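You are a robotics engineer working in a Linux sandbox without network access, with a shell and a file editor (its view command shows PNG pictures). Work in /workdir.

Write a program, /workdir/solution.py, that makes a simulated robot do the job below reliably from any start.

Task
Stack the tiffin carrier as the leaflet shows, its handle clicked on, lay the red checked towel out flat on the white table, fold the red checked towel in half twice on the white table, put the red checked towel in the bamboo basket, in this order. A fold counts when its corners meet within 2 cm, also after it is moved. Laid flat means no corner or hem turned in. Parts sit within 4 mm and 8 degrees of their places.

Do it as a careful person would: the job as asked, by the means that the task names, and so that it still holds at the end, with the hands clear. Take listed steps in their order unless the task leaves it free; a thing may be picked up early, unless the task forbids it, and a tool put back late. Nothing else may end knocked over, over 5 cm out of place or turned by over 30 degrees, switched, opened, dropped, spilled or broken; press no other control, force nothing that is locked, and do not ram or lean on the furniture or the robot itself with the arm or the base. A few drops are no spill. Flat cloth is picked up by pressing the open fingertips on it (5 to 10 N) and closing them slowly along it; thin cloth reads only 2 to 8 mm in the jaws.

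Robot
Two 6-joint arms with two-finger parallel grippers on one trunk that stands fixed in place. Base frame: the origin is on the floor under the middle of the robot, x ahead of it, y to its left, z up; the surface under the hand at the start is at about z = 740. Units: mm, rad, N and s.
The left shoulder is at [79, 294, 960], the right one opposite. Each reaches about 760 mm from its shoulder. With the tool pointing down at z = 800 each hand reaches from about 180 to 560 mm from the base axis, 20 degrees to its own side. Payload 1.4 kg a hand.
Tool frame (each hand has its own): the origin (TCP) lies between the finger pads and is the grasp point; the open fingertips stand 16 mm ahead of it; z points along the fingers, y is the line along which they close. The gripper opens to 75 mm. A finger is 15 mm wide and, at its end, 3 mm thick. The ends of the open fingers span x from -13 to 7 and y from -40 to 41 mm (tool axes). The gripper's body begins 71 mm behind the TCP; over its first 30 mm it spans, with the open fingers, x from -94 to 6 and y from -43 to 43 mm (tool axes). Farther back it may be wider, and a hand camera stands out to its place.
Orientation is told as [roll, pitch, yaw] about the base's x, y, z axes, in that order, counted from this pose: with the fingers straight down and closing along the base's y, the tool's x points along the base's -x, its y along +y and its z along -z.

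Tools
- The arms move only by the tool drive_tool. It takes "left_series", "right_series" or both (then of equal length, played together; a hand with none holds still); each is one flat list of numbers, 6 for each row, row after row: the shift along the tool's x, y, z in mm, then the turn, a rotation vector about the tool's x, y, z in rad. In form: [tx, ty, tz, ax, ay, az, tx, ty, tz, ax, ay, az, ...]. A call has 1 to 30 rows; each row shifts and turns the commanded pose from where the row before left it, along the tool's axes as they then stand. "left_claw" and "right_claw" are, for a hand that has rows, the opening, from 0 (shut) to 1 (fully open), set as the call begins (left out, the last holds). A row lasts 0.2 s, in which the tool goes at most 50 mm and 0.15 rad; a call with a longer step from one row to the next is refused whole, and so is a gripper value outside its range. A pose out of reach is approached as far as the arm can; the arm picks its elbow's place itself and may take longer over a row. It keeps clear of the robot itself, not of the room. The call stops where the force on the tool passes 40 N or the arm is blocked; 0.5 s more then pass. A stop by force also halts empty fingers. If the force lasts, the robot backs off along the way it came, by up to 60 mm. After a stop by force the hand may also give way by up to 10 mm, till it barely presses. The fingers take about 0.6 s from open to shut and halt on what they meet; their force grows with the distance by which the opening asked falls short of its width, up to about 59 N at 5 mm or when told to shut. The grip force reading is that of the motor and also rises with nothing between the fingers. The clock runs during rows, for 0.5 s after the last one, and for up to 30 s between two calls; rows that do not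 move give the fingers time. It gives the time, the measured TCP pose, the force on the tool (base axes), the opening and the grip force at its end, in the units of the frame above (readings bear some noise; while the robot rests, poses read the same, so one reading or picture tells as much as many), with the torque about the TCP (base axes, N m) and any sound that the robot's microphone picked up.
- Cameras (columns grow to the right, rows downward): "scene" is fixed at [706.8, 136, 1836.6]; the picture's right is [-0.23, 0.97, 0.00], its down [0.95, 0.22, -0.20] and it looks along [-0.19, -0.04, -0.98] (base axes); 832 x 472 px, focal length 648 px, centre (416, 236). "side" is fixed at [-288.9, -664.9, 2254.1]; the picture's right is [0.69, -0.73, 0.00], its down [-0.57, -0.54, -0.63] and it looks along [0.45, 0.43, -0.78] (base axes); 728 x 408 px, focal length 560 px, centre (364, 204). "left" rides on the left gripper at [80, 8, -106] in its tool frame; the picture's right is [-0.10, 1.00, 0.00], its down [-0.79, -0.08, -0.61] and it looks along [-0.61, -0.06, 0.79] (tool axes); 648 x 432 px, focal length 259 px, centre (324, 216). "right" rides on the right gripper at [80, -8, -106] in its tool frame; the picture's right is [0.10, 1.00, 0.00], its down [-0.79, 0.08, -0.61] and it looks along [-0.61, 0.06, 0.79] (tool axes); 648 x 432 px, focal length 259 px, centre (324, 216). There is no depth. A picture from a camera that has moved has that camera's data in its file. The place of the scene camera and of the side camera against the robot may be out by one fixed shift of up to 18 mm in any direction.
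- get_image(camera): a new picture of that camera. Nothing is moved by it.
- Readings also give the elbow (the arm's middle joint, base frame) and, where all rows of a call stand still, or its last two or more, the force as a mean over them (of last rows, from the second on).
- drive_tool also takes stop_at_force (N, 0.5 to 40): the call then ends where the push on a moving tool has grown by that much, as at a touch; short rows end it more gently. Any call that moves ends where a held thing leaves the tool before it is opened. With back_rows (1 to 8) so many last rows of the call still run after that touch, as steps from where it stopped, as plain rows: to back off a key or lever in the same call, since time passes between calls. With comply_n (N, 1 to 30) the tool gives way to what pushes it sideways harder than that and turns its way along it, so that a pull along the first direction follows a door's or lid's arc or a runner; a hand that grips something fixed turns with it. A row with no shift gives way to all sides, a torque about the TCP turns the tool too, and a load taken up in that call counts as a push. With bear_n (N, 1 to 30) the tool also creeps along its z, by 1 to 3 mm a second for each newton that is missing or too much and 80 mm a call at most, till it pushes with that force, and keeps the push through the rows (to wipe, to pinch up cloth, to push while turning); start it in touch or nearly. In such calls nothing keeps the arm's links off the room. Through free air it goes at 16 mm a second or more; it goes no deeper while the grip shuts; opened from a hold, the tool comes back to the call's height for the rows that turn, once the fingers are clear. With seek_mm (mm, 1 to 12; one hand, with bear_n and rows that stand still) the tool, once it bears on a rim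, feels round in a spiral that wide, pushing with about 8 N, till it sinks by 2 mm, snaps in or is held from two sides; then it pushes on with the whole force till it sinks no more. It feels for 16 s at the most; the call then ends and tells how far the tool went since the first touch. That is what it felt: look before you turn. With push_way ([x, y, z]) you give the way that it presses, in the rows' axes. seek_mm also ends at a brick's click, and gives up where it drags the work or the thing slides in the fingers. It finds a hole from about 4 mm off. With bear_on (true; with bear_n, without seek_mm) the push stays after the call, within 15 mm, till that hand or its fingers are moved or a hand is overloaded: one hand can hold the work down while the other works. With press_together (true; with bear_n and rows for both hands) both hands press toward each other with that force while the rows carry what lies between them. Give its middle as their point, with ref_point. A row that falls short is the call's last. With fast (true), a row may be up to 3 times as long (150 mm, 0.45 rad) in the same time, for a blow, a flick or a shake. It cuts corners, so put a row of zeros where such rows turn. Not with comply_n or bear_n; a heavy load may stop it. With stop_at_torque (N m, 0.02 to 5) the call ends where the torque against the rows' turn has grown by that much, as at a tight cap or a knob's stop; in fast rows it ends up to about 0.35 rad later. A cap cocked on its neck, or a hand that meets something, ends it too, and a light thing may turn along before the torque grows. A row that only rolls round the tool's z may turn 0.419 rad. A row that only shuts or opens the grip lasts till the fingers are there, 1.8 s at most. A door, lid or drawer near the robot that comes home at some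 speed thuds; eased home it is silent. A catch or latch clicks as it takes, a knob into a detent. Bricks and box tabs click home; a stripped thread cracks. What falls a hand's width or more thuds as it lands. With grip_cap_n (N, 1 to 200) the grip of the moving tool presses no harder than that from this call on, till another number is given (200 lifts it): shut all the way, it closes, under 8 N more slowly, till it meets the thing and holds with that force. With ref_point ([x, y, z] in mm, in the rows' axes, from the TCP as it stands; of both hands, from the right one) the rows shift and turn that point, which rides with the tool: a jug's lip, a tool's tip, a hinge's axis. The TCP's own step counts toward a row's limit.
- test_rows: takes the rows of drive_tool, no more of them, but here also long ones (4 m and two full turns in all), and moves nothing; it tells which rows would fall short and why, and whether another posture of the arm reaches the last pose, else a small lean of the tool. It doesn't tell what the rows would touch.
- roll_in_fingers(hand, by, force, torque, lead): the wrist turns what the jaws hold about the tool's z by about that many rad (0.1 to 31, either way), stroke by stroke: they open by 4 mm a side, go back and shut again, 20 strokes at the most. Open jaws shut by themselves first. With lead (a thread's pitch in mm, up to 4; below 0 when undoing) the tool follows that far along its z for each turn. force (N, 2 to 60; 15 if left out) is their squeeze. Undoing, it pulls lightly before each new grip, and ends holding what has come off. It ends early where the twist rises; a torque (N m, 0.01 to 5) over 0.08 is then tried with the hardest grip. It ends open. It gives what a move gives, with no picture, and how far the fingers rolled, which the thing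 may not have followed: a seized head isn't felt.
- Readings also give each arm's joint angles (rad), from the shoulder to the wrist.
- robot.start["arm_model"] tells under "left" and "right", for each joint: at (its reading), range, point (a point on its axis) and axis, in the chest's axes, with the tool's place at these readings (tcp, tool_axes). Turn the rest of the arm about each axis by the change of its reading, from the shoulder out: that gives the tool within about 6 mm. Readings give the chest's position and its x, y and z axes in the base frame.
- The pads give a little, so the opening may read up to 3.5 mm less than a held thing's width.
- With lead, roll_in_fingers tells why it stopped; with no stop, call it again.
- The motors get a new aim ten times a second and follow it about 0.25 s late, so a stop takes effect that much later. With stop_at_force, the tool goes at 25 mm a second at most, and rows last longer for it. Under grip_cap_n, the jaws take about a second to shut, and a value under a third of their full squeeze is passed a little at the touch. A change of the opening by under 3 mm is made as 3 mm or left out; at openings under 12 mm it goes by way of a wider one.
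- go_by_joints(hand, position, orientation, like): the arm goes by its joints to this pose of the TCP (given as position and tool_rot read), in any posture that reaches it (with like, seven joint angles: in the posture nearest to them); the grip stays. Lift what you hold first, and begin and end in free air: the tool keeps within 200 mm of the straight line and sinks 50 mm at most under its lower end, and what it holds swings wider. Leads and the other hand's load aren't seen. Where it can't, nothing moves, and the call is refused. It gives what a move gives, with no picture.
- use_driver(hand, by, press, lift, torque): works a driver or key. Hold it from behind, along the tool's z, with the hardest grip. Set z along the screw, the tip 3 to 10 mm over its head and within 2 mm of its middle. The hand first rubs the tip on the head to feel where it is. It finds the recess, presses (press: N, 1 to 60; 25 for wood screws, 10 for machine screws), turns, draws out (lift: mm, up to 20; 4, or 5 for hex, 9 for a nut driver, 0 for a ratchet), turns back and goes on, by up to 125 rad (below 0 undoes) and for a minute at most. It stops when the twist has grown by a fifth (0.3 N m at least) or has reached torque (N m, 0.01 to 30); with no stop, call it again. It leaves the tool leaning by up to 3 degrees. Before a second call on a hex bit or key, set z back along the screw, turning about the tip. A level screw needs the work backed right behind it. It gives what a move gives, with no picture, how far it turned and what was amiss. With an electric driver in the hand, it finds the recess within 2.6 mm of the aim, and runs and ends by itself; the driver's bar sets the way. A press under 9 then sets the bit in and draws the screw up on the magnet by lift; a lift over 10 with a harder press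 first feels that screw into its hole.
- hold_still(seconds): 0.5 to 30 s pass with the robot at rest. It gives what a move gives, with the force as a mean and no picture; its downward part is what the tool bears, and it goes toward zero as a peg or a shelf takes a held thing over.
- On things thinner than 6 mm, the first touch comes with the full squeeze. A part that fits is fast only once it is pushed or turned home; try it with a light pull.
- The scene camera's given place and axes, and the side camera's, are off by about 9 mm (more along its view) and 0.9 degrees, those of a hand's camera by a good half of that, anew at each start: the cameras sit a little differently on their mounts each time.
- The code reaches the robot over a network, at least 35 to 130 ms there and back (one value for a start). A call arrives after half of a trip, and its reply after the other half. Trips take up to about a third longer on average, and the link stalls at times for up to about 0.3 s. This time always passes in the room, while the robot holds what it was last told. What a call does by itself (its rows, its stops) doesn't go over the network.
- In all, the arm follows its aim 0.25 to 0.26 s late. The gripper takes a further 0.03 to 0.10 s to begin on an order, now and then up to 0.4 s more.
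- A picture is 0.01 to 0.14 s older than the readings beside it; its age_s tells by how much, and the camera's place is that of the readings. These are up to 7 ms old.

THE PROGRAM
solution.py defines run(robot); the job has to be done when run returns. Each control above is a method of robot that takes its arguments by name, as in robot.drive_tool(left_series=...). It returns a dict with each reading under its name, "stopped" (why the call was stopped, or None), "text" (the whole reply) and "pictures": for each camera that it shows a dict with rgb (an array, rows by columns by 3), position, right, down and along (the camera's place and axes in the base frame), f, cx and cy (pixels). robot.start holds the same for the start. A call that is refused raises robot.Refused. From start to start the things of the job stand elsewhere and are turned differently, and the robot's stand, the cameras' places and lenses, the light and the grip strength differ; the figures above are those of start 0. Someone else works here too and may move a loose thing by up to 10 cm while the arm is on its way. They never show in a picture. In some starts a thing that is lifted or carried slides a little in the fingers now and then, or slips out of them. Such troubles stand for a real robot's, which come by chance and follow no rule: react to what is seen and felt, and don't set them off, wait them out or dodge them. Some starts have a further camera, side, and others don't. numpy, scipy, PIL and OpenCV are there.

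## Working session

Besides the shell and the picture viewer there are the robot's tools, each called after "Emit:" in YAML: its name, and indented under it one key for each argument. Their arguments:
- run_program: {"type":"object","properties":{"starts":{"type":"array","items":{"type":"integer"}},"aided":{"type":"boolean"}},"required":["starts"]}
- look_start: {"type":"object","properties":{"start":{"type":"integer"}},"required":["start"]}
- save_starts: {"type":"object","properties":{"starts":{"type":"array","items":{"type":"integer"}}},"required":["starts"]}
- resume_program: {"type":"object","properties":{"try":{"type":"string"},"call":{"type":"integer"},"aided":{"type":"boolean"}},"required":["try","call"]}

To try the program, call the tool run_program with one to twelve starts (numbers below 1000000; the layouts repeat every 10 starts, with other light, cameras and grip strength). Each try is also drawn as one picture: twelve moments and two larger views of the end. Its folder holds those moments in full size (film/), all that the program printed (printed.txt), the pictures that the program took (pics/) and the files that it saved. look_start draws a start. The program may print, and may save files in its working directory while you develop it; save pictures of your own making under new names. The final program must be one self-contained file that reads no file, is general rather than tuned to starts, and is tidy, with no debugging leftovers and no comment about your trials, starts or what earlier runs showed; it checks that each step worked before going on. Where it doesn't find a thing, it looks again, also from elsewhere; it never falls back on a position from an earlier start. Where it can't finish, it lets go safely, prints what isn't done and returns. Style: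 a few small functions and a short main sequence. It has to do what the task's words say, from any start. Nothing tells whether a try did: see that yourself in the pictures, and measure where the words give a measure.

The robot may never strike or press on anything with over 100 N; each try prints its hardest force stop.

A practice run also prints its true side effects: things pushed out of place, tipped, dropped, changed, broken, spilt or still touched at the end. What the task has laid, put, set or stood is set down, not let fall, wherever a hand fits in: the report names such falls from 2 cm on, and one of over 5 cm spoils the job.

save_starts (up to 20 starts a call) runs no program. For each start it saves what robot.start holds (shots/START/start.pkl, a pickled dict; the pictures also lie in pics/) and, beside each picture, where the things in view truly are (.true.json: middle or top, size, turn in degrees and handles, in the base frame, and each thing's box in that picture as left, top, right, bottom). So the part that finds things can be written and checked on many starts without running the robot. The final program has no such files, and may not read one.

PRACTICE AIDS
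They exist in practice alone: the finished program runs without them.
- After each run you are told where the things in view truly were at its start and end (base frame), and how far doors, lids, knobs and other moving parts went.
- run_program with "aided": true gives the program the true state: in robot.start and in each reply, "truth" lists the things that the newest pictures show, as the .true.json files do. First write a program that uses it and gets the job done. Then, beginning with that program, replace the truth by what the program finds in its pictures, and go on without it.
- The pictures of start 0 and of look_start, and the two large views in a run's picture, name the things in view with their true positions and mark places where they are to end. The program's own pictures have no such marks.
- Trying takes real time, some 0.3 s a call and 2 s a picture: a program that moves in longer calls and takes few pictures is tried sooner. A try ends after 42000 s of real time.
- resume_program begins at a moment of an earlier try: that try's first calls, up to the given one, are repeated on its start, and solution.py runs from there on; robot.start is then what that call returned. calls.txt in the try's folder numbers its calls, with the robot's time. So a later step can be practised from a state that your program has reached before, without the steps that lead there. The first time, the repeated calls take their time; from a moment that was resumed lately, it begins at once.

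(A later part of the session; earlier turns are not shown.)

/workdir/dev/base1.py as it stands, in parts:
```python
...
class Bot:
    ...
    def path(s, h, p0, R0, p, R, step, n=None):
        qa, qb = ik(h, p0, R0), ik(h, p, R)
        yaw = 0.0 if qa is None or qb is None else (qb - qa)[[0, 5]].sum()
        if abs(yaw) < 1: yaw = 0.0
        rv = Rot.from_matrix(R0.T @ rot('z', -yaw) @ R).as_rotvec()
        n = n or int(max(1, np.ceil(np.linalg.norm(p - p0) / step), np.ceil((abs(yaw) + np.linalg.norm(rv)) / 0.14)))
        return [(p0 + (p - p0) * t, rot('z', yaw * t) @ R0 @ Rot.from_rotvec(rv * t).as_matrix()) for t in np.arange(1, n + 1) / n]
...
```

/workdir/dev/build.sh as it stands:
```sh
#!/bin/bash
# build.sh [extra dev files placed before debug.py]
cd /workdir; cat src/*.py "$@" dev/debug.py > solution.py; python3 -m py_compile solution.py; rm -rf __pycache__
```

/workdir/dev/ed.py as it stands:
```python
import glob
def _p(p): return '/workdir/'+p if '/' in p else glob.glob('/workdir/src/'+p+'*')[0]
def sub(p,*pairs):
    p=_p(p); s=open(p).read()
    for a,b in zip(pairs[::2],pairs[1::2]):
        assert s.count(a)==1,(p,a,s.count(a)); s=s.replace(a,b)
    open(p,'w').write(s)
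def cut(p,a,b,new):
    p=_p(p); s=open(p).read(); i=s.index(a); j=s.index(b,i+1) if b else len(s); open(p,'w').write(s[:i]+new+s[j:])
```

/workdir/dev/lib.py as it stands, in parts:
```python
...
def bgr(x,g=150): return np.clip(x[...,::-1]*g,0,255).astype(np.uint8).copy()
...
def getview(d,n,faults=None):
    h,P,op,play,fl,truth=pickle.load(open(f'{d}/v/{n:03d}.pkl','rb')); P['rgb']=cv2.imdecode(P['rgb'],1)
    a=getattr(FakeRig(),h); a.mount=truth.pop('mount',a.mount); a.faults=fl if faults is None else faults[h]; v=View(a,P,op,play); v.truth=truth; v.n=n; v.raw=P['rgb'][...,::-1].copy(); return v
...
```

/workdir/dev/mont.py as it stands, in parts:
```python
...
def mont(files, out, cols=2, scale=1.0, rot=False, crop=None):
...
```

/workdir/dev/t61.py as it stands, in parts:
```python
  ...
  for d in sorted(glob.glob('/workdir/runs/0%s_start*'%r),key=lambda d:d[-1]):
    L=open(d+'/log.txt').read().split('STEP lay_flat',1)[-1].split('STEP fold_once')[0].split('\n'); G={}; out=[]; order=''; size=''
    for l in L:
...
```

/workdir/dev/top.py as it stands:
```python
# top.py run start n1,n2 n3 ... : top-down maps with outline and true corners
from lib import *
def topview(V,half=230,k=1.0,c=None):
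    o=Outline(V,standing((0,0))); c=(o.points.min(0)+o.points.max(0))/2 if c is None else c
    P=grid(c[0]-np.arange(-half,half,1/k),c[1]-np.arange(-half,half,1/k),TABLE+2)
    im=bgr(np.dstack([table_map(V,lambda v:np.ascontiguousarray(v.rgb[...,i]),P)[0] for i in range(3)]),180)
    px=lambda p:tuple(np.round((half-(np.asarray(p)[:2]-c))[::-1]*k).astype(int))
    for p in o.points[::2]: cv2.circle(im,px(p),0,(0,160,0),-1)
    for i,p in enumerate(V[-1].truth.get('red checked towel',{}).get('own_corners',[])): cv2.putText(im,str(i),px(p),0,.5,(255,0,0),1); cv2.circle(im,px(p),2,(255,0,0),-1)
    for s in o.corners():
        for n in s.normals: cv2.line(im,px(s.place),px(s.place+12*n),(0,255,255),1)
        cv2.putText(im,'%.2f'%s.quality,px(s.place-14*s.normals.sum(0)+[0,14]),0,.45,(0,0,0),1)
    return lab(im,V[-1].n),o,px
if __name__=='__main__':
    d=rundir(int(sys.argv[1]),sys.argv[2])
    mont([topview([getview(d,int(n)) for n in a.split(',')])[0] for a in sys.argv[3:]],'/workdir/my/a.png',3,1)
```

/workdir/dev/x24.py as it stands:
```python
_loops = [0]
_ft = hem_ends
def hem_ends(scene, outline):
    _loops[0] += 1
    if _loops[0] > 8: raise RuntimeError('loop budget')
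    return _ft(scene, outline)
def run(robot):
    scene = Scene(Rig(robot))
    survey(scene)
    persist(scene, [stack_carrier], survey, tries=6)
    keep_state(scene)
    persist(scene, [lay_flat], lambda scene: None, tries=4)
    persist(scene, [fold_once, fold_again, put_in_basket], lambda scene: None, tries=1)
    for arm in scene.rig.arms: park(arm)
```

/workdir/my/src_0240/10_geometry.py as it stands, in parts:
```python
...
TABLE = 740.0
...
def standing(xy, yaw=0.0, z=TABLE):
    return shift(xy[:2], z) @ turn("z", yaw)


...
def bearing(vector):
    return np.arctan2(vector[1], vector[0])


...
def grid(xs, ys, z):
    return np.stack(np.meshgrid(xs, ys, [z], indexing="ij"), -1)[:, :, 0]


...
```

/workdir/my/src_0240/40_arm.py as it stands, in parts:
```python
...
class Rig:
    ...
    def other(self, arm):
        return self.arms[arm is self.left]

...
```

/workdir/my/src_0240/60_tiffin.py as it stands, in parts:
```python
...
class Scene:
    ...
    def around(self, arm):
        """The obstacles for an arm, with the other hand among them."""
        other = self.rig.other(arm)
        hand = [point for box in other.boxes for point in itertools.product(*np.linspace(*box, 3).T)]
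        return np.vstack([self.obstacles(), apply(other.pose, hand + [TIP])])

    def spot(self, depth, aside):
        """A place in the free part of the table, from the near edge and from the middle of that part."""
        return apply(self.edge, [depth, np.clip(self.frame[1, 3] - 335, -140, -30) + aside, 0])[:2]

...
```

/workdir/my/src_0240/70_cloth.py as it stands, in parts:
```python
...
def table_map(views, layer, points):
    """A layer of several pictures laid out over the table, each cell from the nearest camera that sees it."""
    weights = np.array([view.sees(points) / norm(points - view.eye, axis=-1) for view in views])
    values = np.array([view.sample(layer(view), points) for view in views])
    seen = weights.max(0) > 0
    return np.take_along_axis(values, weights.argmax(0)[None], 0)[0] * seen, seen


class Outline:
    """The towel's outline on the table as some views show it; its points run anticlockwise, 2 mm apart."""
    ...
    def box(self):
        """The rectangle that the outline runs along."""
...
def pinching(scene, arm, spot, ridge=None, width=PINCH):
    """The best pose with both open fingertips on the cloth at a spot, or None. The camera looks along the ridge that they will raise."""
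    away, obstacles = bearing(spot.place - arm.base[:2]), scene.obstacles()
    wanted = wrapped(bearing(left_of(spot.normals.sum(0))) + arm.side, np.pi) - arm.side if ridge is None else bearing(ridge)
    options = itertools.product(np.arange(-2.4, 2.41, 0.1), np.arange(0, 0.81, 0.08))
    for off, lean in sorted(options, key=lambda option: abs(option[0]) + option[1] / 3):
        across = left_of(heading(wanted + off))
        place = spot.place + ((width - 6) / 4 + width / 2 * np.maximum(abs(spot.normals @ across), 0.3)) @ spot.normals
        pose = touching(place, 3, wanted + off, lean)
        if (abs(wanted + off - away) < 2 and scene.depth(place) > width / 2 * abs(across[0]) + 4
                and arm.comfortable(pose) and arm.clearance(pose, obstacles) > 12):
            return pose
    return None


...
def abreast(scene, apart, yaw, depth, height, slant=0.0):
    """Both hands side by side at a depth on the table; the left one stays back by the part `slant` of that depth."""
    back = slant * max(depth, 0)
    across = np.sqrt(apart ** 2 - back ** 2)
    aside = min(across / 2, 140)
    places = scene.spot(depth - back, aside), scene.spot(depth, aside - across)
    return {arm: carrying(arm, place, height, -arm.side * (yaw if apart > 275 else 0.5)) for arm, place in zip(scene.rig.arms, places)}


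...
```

```bash
cd /workdir/dev; cat > e.py <<'EOF'
from ed import *
sub('70_cloth','''    away, obstacles = bearing(spot.place - arm.base[:2]), scene.obstacles()
''','''    away = bearing(spot.place - arm.base[:2])
    obstacles = scene.around(arm) if scene.rig.other(arm) in scene.holding else scene.obstacles()
''','yaw if apart > 275 else 0.5','yaw if apart > 246 else 0.5')
EOF
python3 e.py; ./build.sh dev/x24.py; cat > t62.py <<'EOF'
# dataset of packet looks
from top import *
D=[]
for d in sorted(glob.glob('/workdir/runs/0[3-9]*_start*')):
    if int(d[14:17])<39 or not os.path.exists(d+'/log.txt'): continue
    step=''
    for l in open(d+'/log.txt'):
        if l.startswith('STEP'): step=l.split()[1]
        if l.startswith('towel'): N=[int(n) for n in l.split()[1].split(',')]
        if l.startswith('FOLD') and step in('fold_again','put_in_basket'):
            try: V=[getview(d,n) for n in N]
            except Exception: continue
            C=np.array(V[-1].truth['red checked towel']['own_corners']); h=8 if step=='fold_again' else 12
            o=Outline(V,standing((0,0)),h); b=o.box()
            P=np.dstack([b.middle+grid(np.arange(100,-100,-1.25),np.arange(100,-100,-1.25),0)[...,:2]@b.axes,np.full((160,160),TABLE+h)])
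            im=bgr(np.dstack([table_map(V,lambda v:np.ascontiguousarray(v.rgb[...,i]),P)[0] for i in range(3)]),180)
            D.append(dict(name=d[15:17]+':'+d[-2:]+step[0],D=cdist(C[:,:2],C[:,:2]).max(),D3=cdist(C,C).max(),im=im,red=o.red,origin=o.origin,points=o.points,box=tuple(b[:4])))
pickle.dump(D,open('/workdir/my/packets.pkl','wb'))
D.sort(key=lambda x:x['D'])
def L(x): im=x['im'].copy(); cv2.putText(im,'%s D%d'%(x['name'],x['D']),(2,11),0,.42,(255,0,0),1); return im
mont([L(x) for x in D if x['D']<90],'/workdir/my/a.png',10,1); print(len(D))
EOF
sed -i '2a import os' t62.py; python3 t62.py
```

```text
79
```

View /workdir/my/a.png

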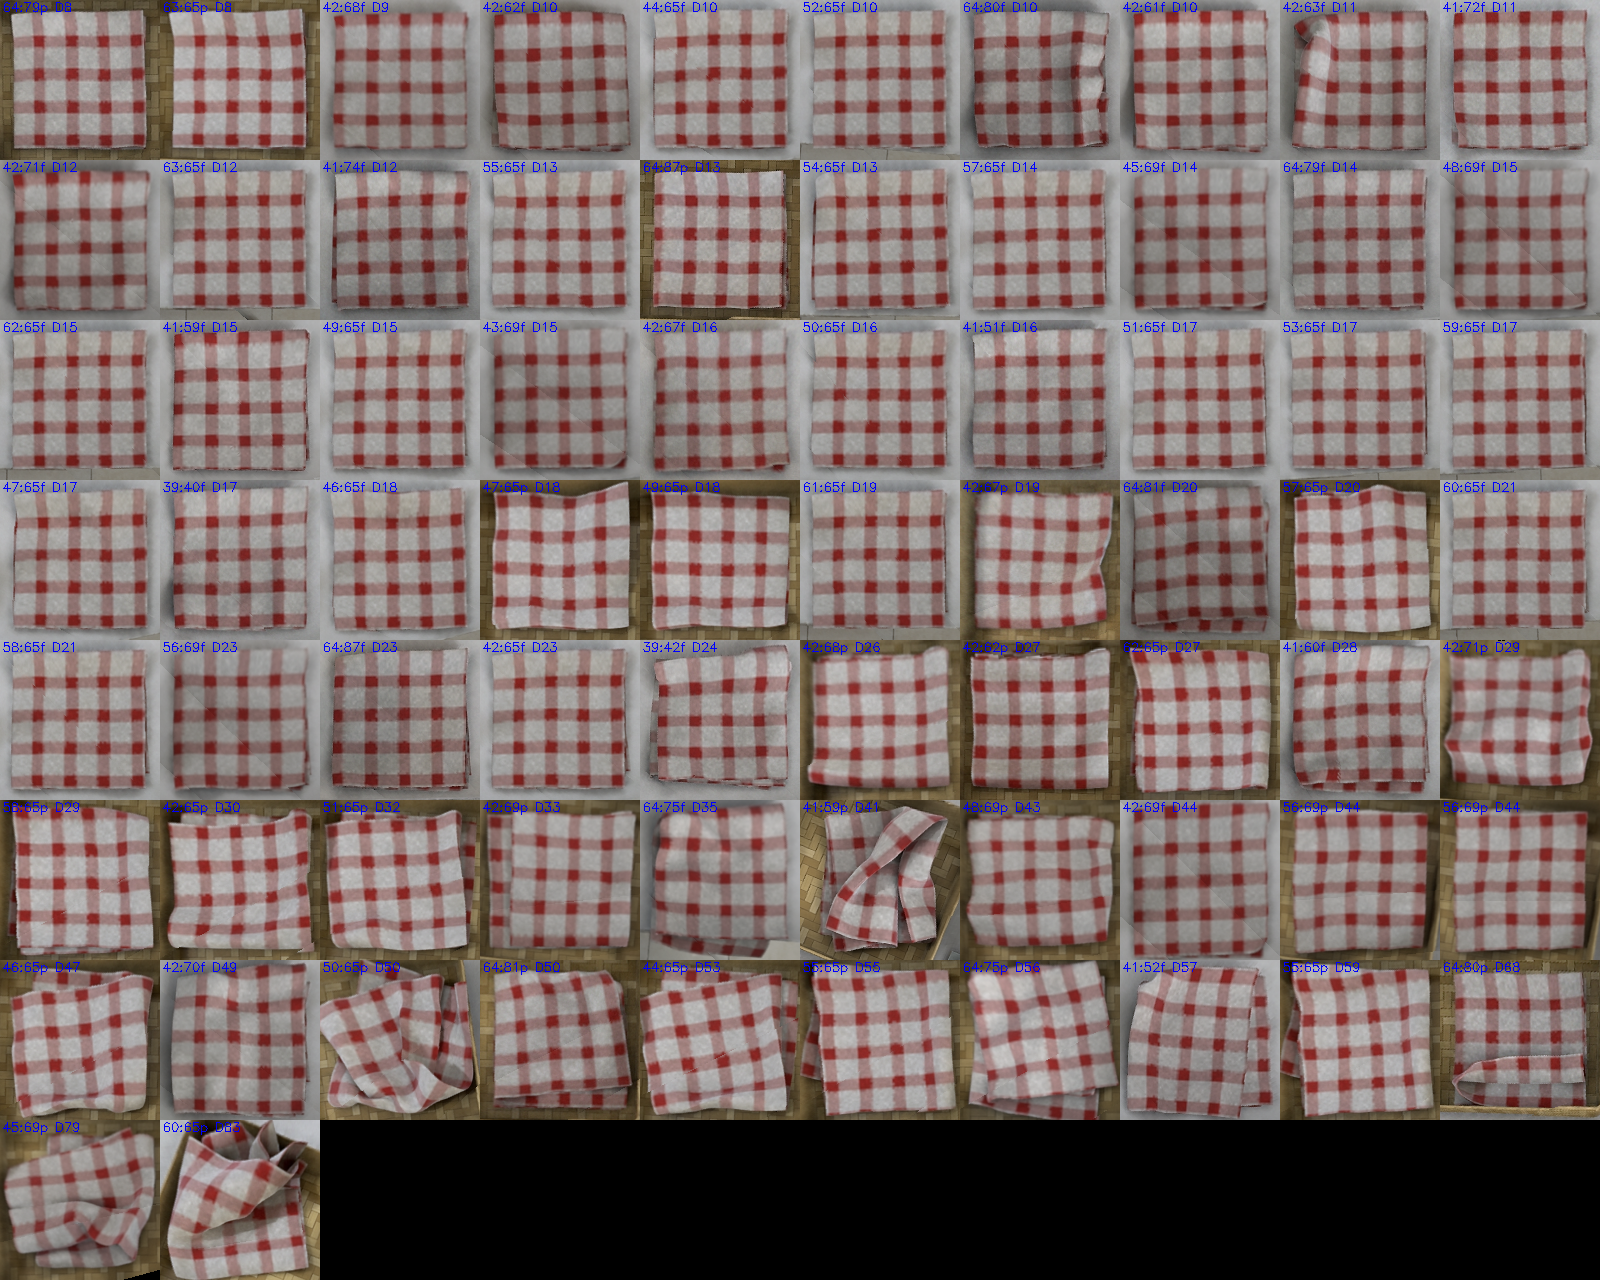

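```bash
cd /workdir; wc -l src/*; cat dev/build.sh; cat dev/x24.py; cat dev/ed.py; cat src/90_main*
```

```text
   92 src/10_geometry.py
  110 src/20_model.py
  248 src/30_view.py
  183 src/40_arm.py
  306 src/50_parts.py
  394 src/60_tiffin.py
  296 src/70_cloth.py
  337 src/80_towel.py
   71 src/90_main.py
 2037 total
#!/bin/bash
# build.sh [extra dev files placed before debug.py]
cd /workdir; cat src/*.py "$@" dev/debug.py > solution.py; python3 -m py_compile solution.py; rm -rf __pycache__
_loops = [0]
_ft = hem_ends
def hem_ends(scene, outline):
    _loops[0] += 1
    if _loops[0] > 8: raise RuntimeError('loop budget')
    return _ft(scene, outline)
def run(robot):
    scene = Scene(Rig(robot))
    survey(scene)
    persist(scene, [stack_carrier], survey, tries=6)
    keep_state(scene)
    persist(scene, [lay_flat], lambda scene: None, tries=4)
    persist(scene, [fold_once, fold_again, put_in_basket], lambda scene: None, tries=1)
    for arm in scene.rig.arms: park(arm)
import glob
def _p(p): return '/workdir/'+p if '/' in p else glob.glob('/workdir/src/'+p+'*')[0]
def sub(p,*pairs):
    p=_p(p); s=open(p).read()
    for a,b in zip(pairs[::2],pairs[1::2]):
        assert s.count(a)==1,(p,a,s.count(a)); s=s.replace(a,b)
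    open(p,'w').write(s)
def cut(p,a,b,new):
    p=_p(p); s=open(p).read(); i=s.index(a); j=s.index(b,i+1) if b else len(s); open(p,'w').write(s[:i]+new+s[j:])
# ---------------------------------------------------------------- the job

def let_go(scene, arm):
    """Put back what the hand holds, open it and lift it clear."""
    part = arm.held
    try:
        if part and arm.opening > 0.8 and (arm.pose @ inv(arm.hold))[2, 3] > part.pose[2, 3] + 5:
            if in_frame(scene, arm.pose @ inv(arm.hold)):
                lift_off_rods(arm)
            travel(arm, raised(part.pose, 60) @ arm.hold, scene.obstacles(part))
            set_down(arm, part.pose)
    except Trouble:
        lowest = apply(arm.pose @ inv(arm.hold), part.body)[:, 2].min()
        arm.move(raised(arm.pose, TABLE - lowest), pace=10, stop_at_force=16)
    if arm.held or arm.opening < 10:
        release(arm, np.zeros(3))
    rise(arm, 240)


def put_towel_down(scene):
    """Open the hands that hold the towel; if it hangs from them, the last one lays it on the table first."""
    holding = [arm for arm in scene.rig.arms if arm in scene.holding and arm.opening > 0.4]
    last = holding[-1:] if any(arm.pose[2, 3] > TABLE + 60 for arm in holding) else []
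    for arm in set(scene.holding) - set(last):
        let_lie(scene, [arm])
        park(arm)
    for arm in last:
        try:
            trail(scene, arm)
        except Trouble:
            travel(arm, carrying(arm, scene.spot(250, 0), 40), scene.around(arm))
        let_lie(scene, [arm])


def persist(scene, steps, reset, tries):
    """Do some steps in their order; after a mishap, let go and begin them again."""
    for remaining in reversed(range(tries)):
        try:
            for step in steps:
                note('STEP', step.__name__)
                step(scene)
                scene.done.add(step)
            return
        except (Trouble, scene.rig.robot.Refused) as trouble:
            note('TROUBLE', trouble, [f.name for f in _tb.extract_tb(trouble.__traceback__)][1:])
            scene.done -= set(steps)
            put_towel_down(scene)
            for arm in scene.rig.arms:
                let_go(scene, arm)
            if not remaining:
                raise
            reset(scene)


JOB = {stack_carrier: "stacking the tiffin carrier", lay_flat: "laying the towel flat", fold_once: "the first fold",
       fold_again: "the second fold", put_in_basket: "putting the towel in the basket"}


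def run(robot):
    scene = Scene(Rig(robot))
    try:
        survey(scene)
        persist(scene, [stack_carrier], survey, tries=6)
        keep_state(scene)  # DEBUG
        persist(scene, [lay_flat, fold_once, fold_again, put_in_basket], lambda scene: None, tries=1)
        for arm in scene.rig.arms:
            park(arm)
    except (Trouble, robot.Refused) as trouble:
        print(f"Stopped: {trouble}. Not done:", ", ".join(name for step, name in JOB.items() if step not in scene.done))
```

```bash
cd /workdir; cat src/80_towel.py
```

```text
# ---------------------------------------------------------------- laying the towel flat

TRUE_CORNER = 0.5       # the least quality of a corner that is trusted


def find_towel(scene):
    """Search the free part of the table with the right hand's camera."""
    park(scene.rig.left)
    for depth, aside in ((170, -60), (170, -300), (330, -150), (20, -150), (300, 120)):
        try:
            return see_towel(scene, scene.rig.right, scene.spot(depth, aside))
        except Trouble:
            continue
    raise Trouble("the towel is not in sight")


def trail(scene, arm):
    """Let the towel hang from one hand and lay it out behind the hand; its lowest corner comes to lie in the open."""
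    way = ((0, 420), (150, 420), (-250, 25), (-330, 12)) if arm is scene.rig.right else ((0, 420), (-170, 400), (110, 15))
    stations = [{arm: carrying(arm, scene.spot(140, aside), height, -0.4 * arm.side)} for aside, height in way]
    carry(scene, [lifted(scene, 400 if fingertips(arm)[1] > scene.frame[1, 3] - 150 else 200), *stations[:2]], still=2)
    carry(scene, stations[2:])


def spread(scene, yaw):
    """Lift the towel with both hands, part them until it holds them back, and lay it on the table."""
    def part(by):
        carry(scene, [{arm: shift(0, arm.side * by / 2, 0) @ arm.pose for arm in scene.rig.arms}], pace=8)
        return by

    carry(scene, [lifted(scene, 100), abreast(scene, max(span(scene), 215), yaw, 150, 350)], still=2)
    asked = span(scene)
    while asked < min(span(scene) + 35, 480):
        asked += part(24)
    taut = max(span(scene) - 10, 210)
    note('span', taut)
    part(taut - asked)
    station = functools.partial(abreast, scene, taut, yaw, slant=np.interp(taut, (320, 360), (0, 0.22)))
    lay_over_edge(scene, station, min(345, 690 - taut), np.clip(taut + 50, 315, 335), 10)


def can_take(scene, arm, spot, other, along_hem=True):
    """Whether a hand can pinch at a spot while the other hand is at another place."""
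    reaches = np.linspace(arm.base[:2], spot.place, 30), np.linspace(scene.rig.other(arm).base[:2], other, 30)
    return cdist(*reaches).min() > 215 and pinching(scene, arm, spot, other - spot.place if along_hem else None, PINCH + 5) is not None


def first_holds(outline):
    """Where to begin with a crumpled towel: on the hems that leave a true corner, as far as they lie straight, or at any corner."""
    for corner in outline.corners():
        index = outline.index(corner.place)
        for steps in (55, -55, 45, -45, 35, -35) if corner.quality > TRUE_CORNER else ():
            leg = outline.stretch(*sorted((index, index + steps + 14 * np.sign(steps))))
            normal = left_of(unit(leg[-1] - leg[0]))
            if np.ptp(leg @ normal) < 9:
                yield Spot(outline.stretch(index + steps, index + steps + 1)[0], normal[None], 0.0)
        yield corner


def corners_near(scene, arm, place):
    corners = see_towel(scene, arm, place, looks=1).corners()
    if not corners:
        raise Trouble("no corner of the towel is in sight")
    return corners


def unfold(scene, outline):
    """Find two neighbouring corners of the crumpled towel and spread it by them.

    Held anywhere, the towel hangs with a corner lowest, and held by its hem, with a far one. Held by that hem
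    and that corner, it hangs with a neighbour of that corner lowest.
    """
    left, right = scene.rig.arms
    spot = next((spot for spot in first_holds(outline) if pinching(scene, right, spot, width=PINCH + 5) is not None), None)
    if spot is None:
        raise Trouble("the towel is out of reach")
    for _ in range(3):
        pinch(scene, right, spot)
        trail(scene, right)
        held = fingertips(right)
        spot = max(corners_near(scene, left, scene.spot(140, 20)), key=lambda spot: norm(spot.place - held))
        if norm(spot.place - held) > 290 and can_take(scene, left, spot, held, along_hem=False):
            break
        let_lie(scene, [right])
        park(left)
    else:
        return
    pinch(scene, left, spot)
    spread(scene, 0.9)
    let_lie(scene, [right])
    held = fingertips(left)
    spot = min(corners_near(scene, right, scene.spot(100, -70)), key=lambda spot: spot.place[0] - 30 * spot.quality)
    if 235 < norm(spot.place - held) < 370 and can_take(scene, right, spot, held):
        pinch(scene, right, spot, held - spot.place)
        spread(scene, 1.1)


def hem_ends(scene, outline):
    """The best two ends of a long straight hem that the hands can take, the left one first; None if there are none."""
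    pairs = []
    for start, end in itertools.permutations(outline.corners(), 2):
        first, last = outline.index(start.place), outline.index(end.place)
        hem, way = outline.stretch(first, first + (last - first) % len(outline.points) + 1), end.place - start.place
        if max(start.quality, end.quality) > TRUE_CORNER and 245 < norm(way) < 380 and abs((hem - start.place) @ left_of(unit(way))).max() < 28:
            pairs.append((start.quality + end.quality - 0.3 * unit(way)[1], (start, end) if way[1] < 0 else (end, start)))
    return next((pair for _, pair in sorted(pairs, key=lambda item: -item[0])
                 if all(can_take(scene, arm, spot, other.place) for arm, spot, other in zip(scene.rig.arms, pair, pair[::-1]))), None)


def take_hem(scene, ends):
    pinch(scene, scene.rig.right, ends[1], ends[0].place - ends[1].place)
    pinch(scene, scene.rig.left, ends[0], ends[1].place - ends[0].place)


def smooth_out(scene, box):
    """Take the last creases out of the open towel.

    It is lifted by its near hem, set down far out and drawn in until that hem hangs over the table's edge. Then it
    is slid back onto the table by its far corners.
    """
    arms = scene.rig.arms
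    take_hem(scene, box.corners[:2])
    station, hang = functools.partial(abreast, scene, span(scene), 1.4), span(scene) - 22
    carry(scene, [lifted(scene, 80), station(150, hang + 40), station(350, hang + 25)], still=2)
    carry(scene, [station(270, hang - 45), station(90, 110), station(-30, 30)], pace=18)
    let_lie(scene, arms)
    starts = [spot.place + 16 * spot.normals.sum(0) for spot in closer_corners(scene, find_towel(scene).box().corners[2:])]
    apart = norm(starts[0] - starts[1]) + 6
    drag(scene, starts, [scene.spot(apart + 34, aside) for aside in (140, 140 - apart)])


def closer_corners(scene, corners):
    """Corners that lie left and right in turn, each as the hand on its side sees it from nearby."""
    for arm, spot in zip(itertools.cycle(scene.rig.arms), corners):
        park(scene.rig.other(arm))
        yield look_closer(scene, arm, spot)


def is_square(box, within):
    note('box', box.middle, box.sizes, box.stray, [spot.quality for spot in box.corners])
    return box.sizes.min() > 240 and np.ptp(box.sizes) < within and box.stray < within


def lies_flat(scene):
    """Whether the towel is a clean square with its four corners in the open; each is ironed and looked at from nearby."""
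    scene.towel = box = find_towel(scene).box()
    keep_state(scene)  # DEBUG
    if not is_square(box, 14):
        return False
    for arm in scene.rig.arms:
        park(scene.rig.other(arm))
        for spot in box.corners[arm is scene.rig.right::2]:
            iron(scene, arm, look_closer(scene, arm, spot))
            if look_closer(scene, arm, spot).quality == 0:
                return False
    return True


def lay_flat(scene):
    """Work on the towel until it lies flat before the robot."""
    by_hem = False
    for _ in range(9):
        outline = find_towel(scene)
        keep_state(scene)  # DEBUG
        box, ends = outline.box(), hem_ends(scene, outline)
        if by_hem and is_square(box, 70) and min(spot.quality for spot in box.corners[:2]) > TRUE_CORNER:
            smooth_out(scene, box)
            if lies_flat(scene):
                return
            by_hem = False
            continue
        by_hem = ends is not None
        if by_hem:
            take_hem(scene, ends)
            spread(scene, 1.3)
        else:
            unfold(scene, outline)
        if scene.holding:
            let_lie(scene, scene.holding)
    raise Trouble("the towel does not lie flat")


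# ---------------------------------------------------------------- folding the towel

RIDGE_LEAN = 0.35       # how far a hand leans along the ridge that it holds, to reach the middle of the table
RIDGE_SLOPE = 0.25      # how steeply a ridge rises toward the end at which it was begun
UPRIGHT_REACH = 510.0   # how far from its arm's axis a hand can hold that ridge upright


def check_fold(scene, arm, place, sizes, height):
    """Look whether the folded towel is a clean rectangle of the sizes that it has when its corners meet."""
    box = see_towel(scene, arm, place, height=height).box()
    note('FOLD', box.middle, box.sizes, sizes, box.stray, [spot.quality for spot in box.corners])
    scene.towel = box
    keep_state(scene)  # DEBUG
    if (box.sizes - sizes).max() > 25 or (sizes - box.sizes).max() > 30 or box.stray > 30:
        raise Trouble("the towel's corners do not meet")


def fold_once(scene):
    """Lift the towel by the middles of its side hems, so that it hangs in half, and lay it down."""
    left, right = scene.rig.arms
    flat = scene.towel
    for arm, corners in ((right, flat.corners[1::2]), (left, flat.corners[::2])):
        near, far = (look_closer(scene, arm, spot).place for spot in corners)
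        note('hem', near, far, norm(far - near), flat.sizes[0])
        inward = -arm.side * left_of(unit(far - near))
        pinch(scene, arm, Spot((near + far) / 2 - 1.5 * unit(far - near), inward[None], 0.0), inward)
    station = functools.partial(abreast, scene, span(scene), 1.3)
    carry(scene, [lifted(scene, 60), station(170, flat.sizes[0] / 2 + 23)])
    lay_over_edge(scene, station, flat.sizes[0] / 2 + 23, flat.sizes[0] / 2 + 13, 8)
    let_lie(scene, scene.rig.arms)
    park(left)
    check_fold(scene, right, scene.spot(115, 0), flat.sizes / [2, 1], 4)


def raise_ridge(scene, arm, strip):
    """Raise a ridge across the middle of the strip, and hold it at its own middle.

    Only next to the crease does the lower layer come up too, so the ridge is begun there.
    """
    def at(ahead, height):
        return touching(strip.middle + [ahead, 4] @ strip.axes, height, bearing(strip.axes[0]), RIDGE_LEAN)

    places = np.linspace(strip.sizes[0] / 2 - 16, 0, 4)
    gather(scene, arm, at(places[0], 5), 62, 9.5, thickness=2.6)
    for here, there, height in zip(places, places[1:], (14, 14, 18)):
        arm.move(at(here, 36), pace=10)
        arm.grip(26, 1)
        arm.move(at(there, height), pace=10, within=2.5)
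        arm.grip(0, 1)
        note('walk', arm.opening, arm.look().n)


def fold_again(scene):
    """Lift the strip by a ridge across its middle, so that it hangs in half, and lay it down between the two arms."""
    left, right = scene.rig.arms
    strip, lean = scene.towel, RIDGE_LEAN - RIDGE_SLOPE
    hang, (ahead, across) = strip.sizes[1] / 2 + 21, scene.spot(130, 0) - right.base[:2]
    aside = min(np.sqrt(UPRIGHT_REACH ** 2 - ahead ** 2) - across, 110)
    station = functools.partial(dangling, scene, right, lean)
    raise_ridge(scene, right, strip)
    carry(scene, [station(strip.middle, hang, bearing(strip.axes[0]))], pace=15, still=1)
    right.look()  # DEBUG
    lay_over_edge(scene, lambda depth, height: station(scene.spot(depth, aside), height, np.pi / 2), hang, hang - 38, 10)
    let_lie(scene, [right])
    park(right)
    check_fold(scene, left, scene.spot(110, aside), strip.sizes / [1, 2], 8)


# ---------------------------------------------------------------- the basket

BASKET_SIZE, BASKET_HEIGHT = 225.0, 35.0
GRIP_ASIDE = 8.0        # how far from its middle, toward the loose corners, the crease is held


def basket_in(scene, view, near, within):
    """The basket's pose, or None: a square of tan with the bare table around it."""
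    points = grid(np.arange(100, 860, 2.0), np.arange(150, 900, 2.0), TABLE + BASKET_HEIGHT)
    possible = (apply(inv(scene.edge), points)[..., 0] > 80) & (norm(points[..., :2] - near, axis=-1) < within)
    red, green, blue = np.moveaxis(np.log(view.sample(view.rgb, points) + 0.05), -1, 0)
    towel = cv2.dilate((view.sample(redness(view), points) > 0.25).astype(np.uint8), disk(25))
    tan = np.where((green - blue > 0.16) & (red > green), 1, -1) * view.sees(points) * (towel == 0)
    x, y = 2.0 * np.mgrid[-90:91, -90:91]
    found = []
    for yaw in np.arange(-np.pi / 4, np.pi / 4, 0.02):
        beyond = np.maximum(abs(x * np.cos(yaw) + y * np.sin(yaw)), abs(y * np.cos(yaw) - x * np.sin(yaw))) - BASKET_SIZE / 2
        border = -np.sign(beyond) * (abs(beyond) < 12)
        _, score, _, (column, row) = cv2.minMaxLoc(cv2.filter2D(tan.astype(np.float32), -1, border / abs(border).sum()) * possible)
        found.append((score, standing(points[row, column], yaw)))
    score, pose = max(found, key=lambda item: item[0])
    note('basket', score, pose)
    return pose if score > 0.3 else None


def find_basket(scene):
    for place in ((450, 550), (330, 650), (600, 450)):
        basket = basket_in(scene, look_at(scene, scene.rig.left, np.array(place), 420), place, 350)
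        if basket is not None:
            return basket
    raise Trouble("the basket is not in sight")


def along_crease(arm, place, axes):
    """The direction of a crease that runs to the left, or as near to it as the wrist turns at a place."""
    return min(bearing(axes[1]), bearing(place + [0, 60] - arm.base[:2]) + 1.88)


def by_crease(scene, arm, place, height, axes):
    return dangling(scene, arm, 0.0, place, height, along_crease(arm, place, axes))


def take_by_crease(scene, arm):
    """Catch the folded towel by both faces of its raised crease and lift it; a press on it would drag its top layer along."""
    for height in (8, 6, 4):
        packet = see_towel(scene, arm, scene.towel.middle, distance=400, height=10).box()
        place = packet.middle + [packet.sizes[0] / 2 - 14, -GRIP_ASIDE] @ packet.axes
        straddle(scene, arm, by_crease(scene, arm, place, height, packet.axes)[arm], 44)
        arm.look()  # DEBUG
        arm.grip(20, 1)
        arm.look()  # DEBUG
        arm.grip(0, 1)
        note('took', arm.opening, arm.look().n)
        if arm.opening > 2:
            way = (-15, 0, 70), (-55, 10, 135), (-90, 40, 200)
            carry(scene, [by_crease(scene, arm, place + [ahead, aside], lift, packet.axes) for ahead, aside, lift in way], pace=15)
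            arm.look()  # DEBUG
            return
        let_lie(scene, [arm])
    raise Trouble("the fingers do not catch the folded towel")


def way_in(scene, arm, basket):
    """Stations that lower the hanging towel before the table and draw it into the basket; edge and rim comb it straight."""
    before = scene.overhang() - scene.depth(basket[:2, 3])
    way = (before, 200), (before, 100), (-110, 65), (-50, 50), (30, 25), (70, 14)
    return [by_crease(scene, arm, apply(basket, [ahead, -GRIP_ASIDE, 0])[:2], height, basket[:2, :2].T) for ahead, height in way]


def put_in_basket(scene):
    """Carry the folded towel past the near side of the carrier, and lay it in the basket with the same side up."""
    arm, basket = scene.rig.left, find_basket(scene)
    take_by_crease(scene, arm)
    places = [np.array([scene.spot(scene.overhang(), 0)[0], y]) for y in (fingertips(arm)[1] + 100, scene.frame[1, 3] + 60)]
    carry(scene, [by_crease(scene, arm, place, 200, np.eye(2)) for place in places] + way_in(scene, arm, basket)[:1], still=1)
    seen = basket_in(scene, arm.look(), basket[:2, 3], 115)
    basket = basket if seen is None else seen
    stations = way_in(scene, arm, basket)
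    carry(scene, stations[:1], pace=20, still=2)
    carry(scene, stations[1:], pace=15)
    arm.look()  # DEBUG
    let_lie(scene, [arm])
    check_fold(scene, arm, basket[:2, 3], scene.towel.sizes, 12)
    if norm(scene.towel.middle - basket[:2, 3]) > 40:
        raise Trouble("the towel does not lie in the basket")
```

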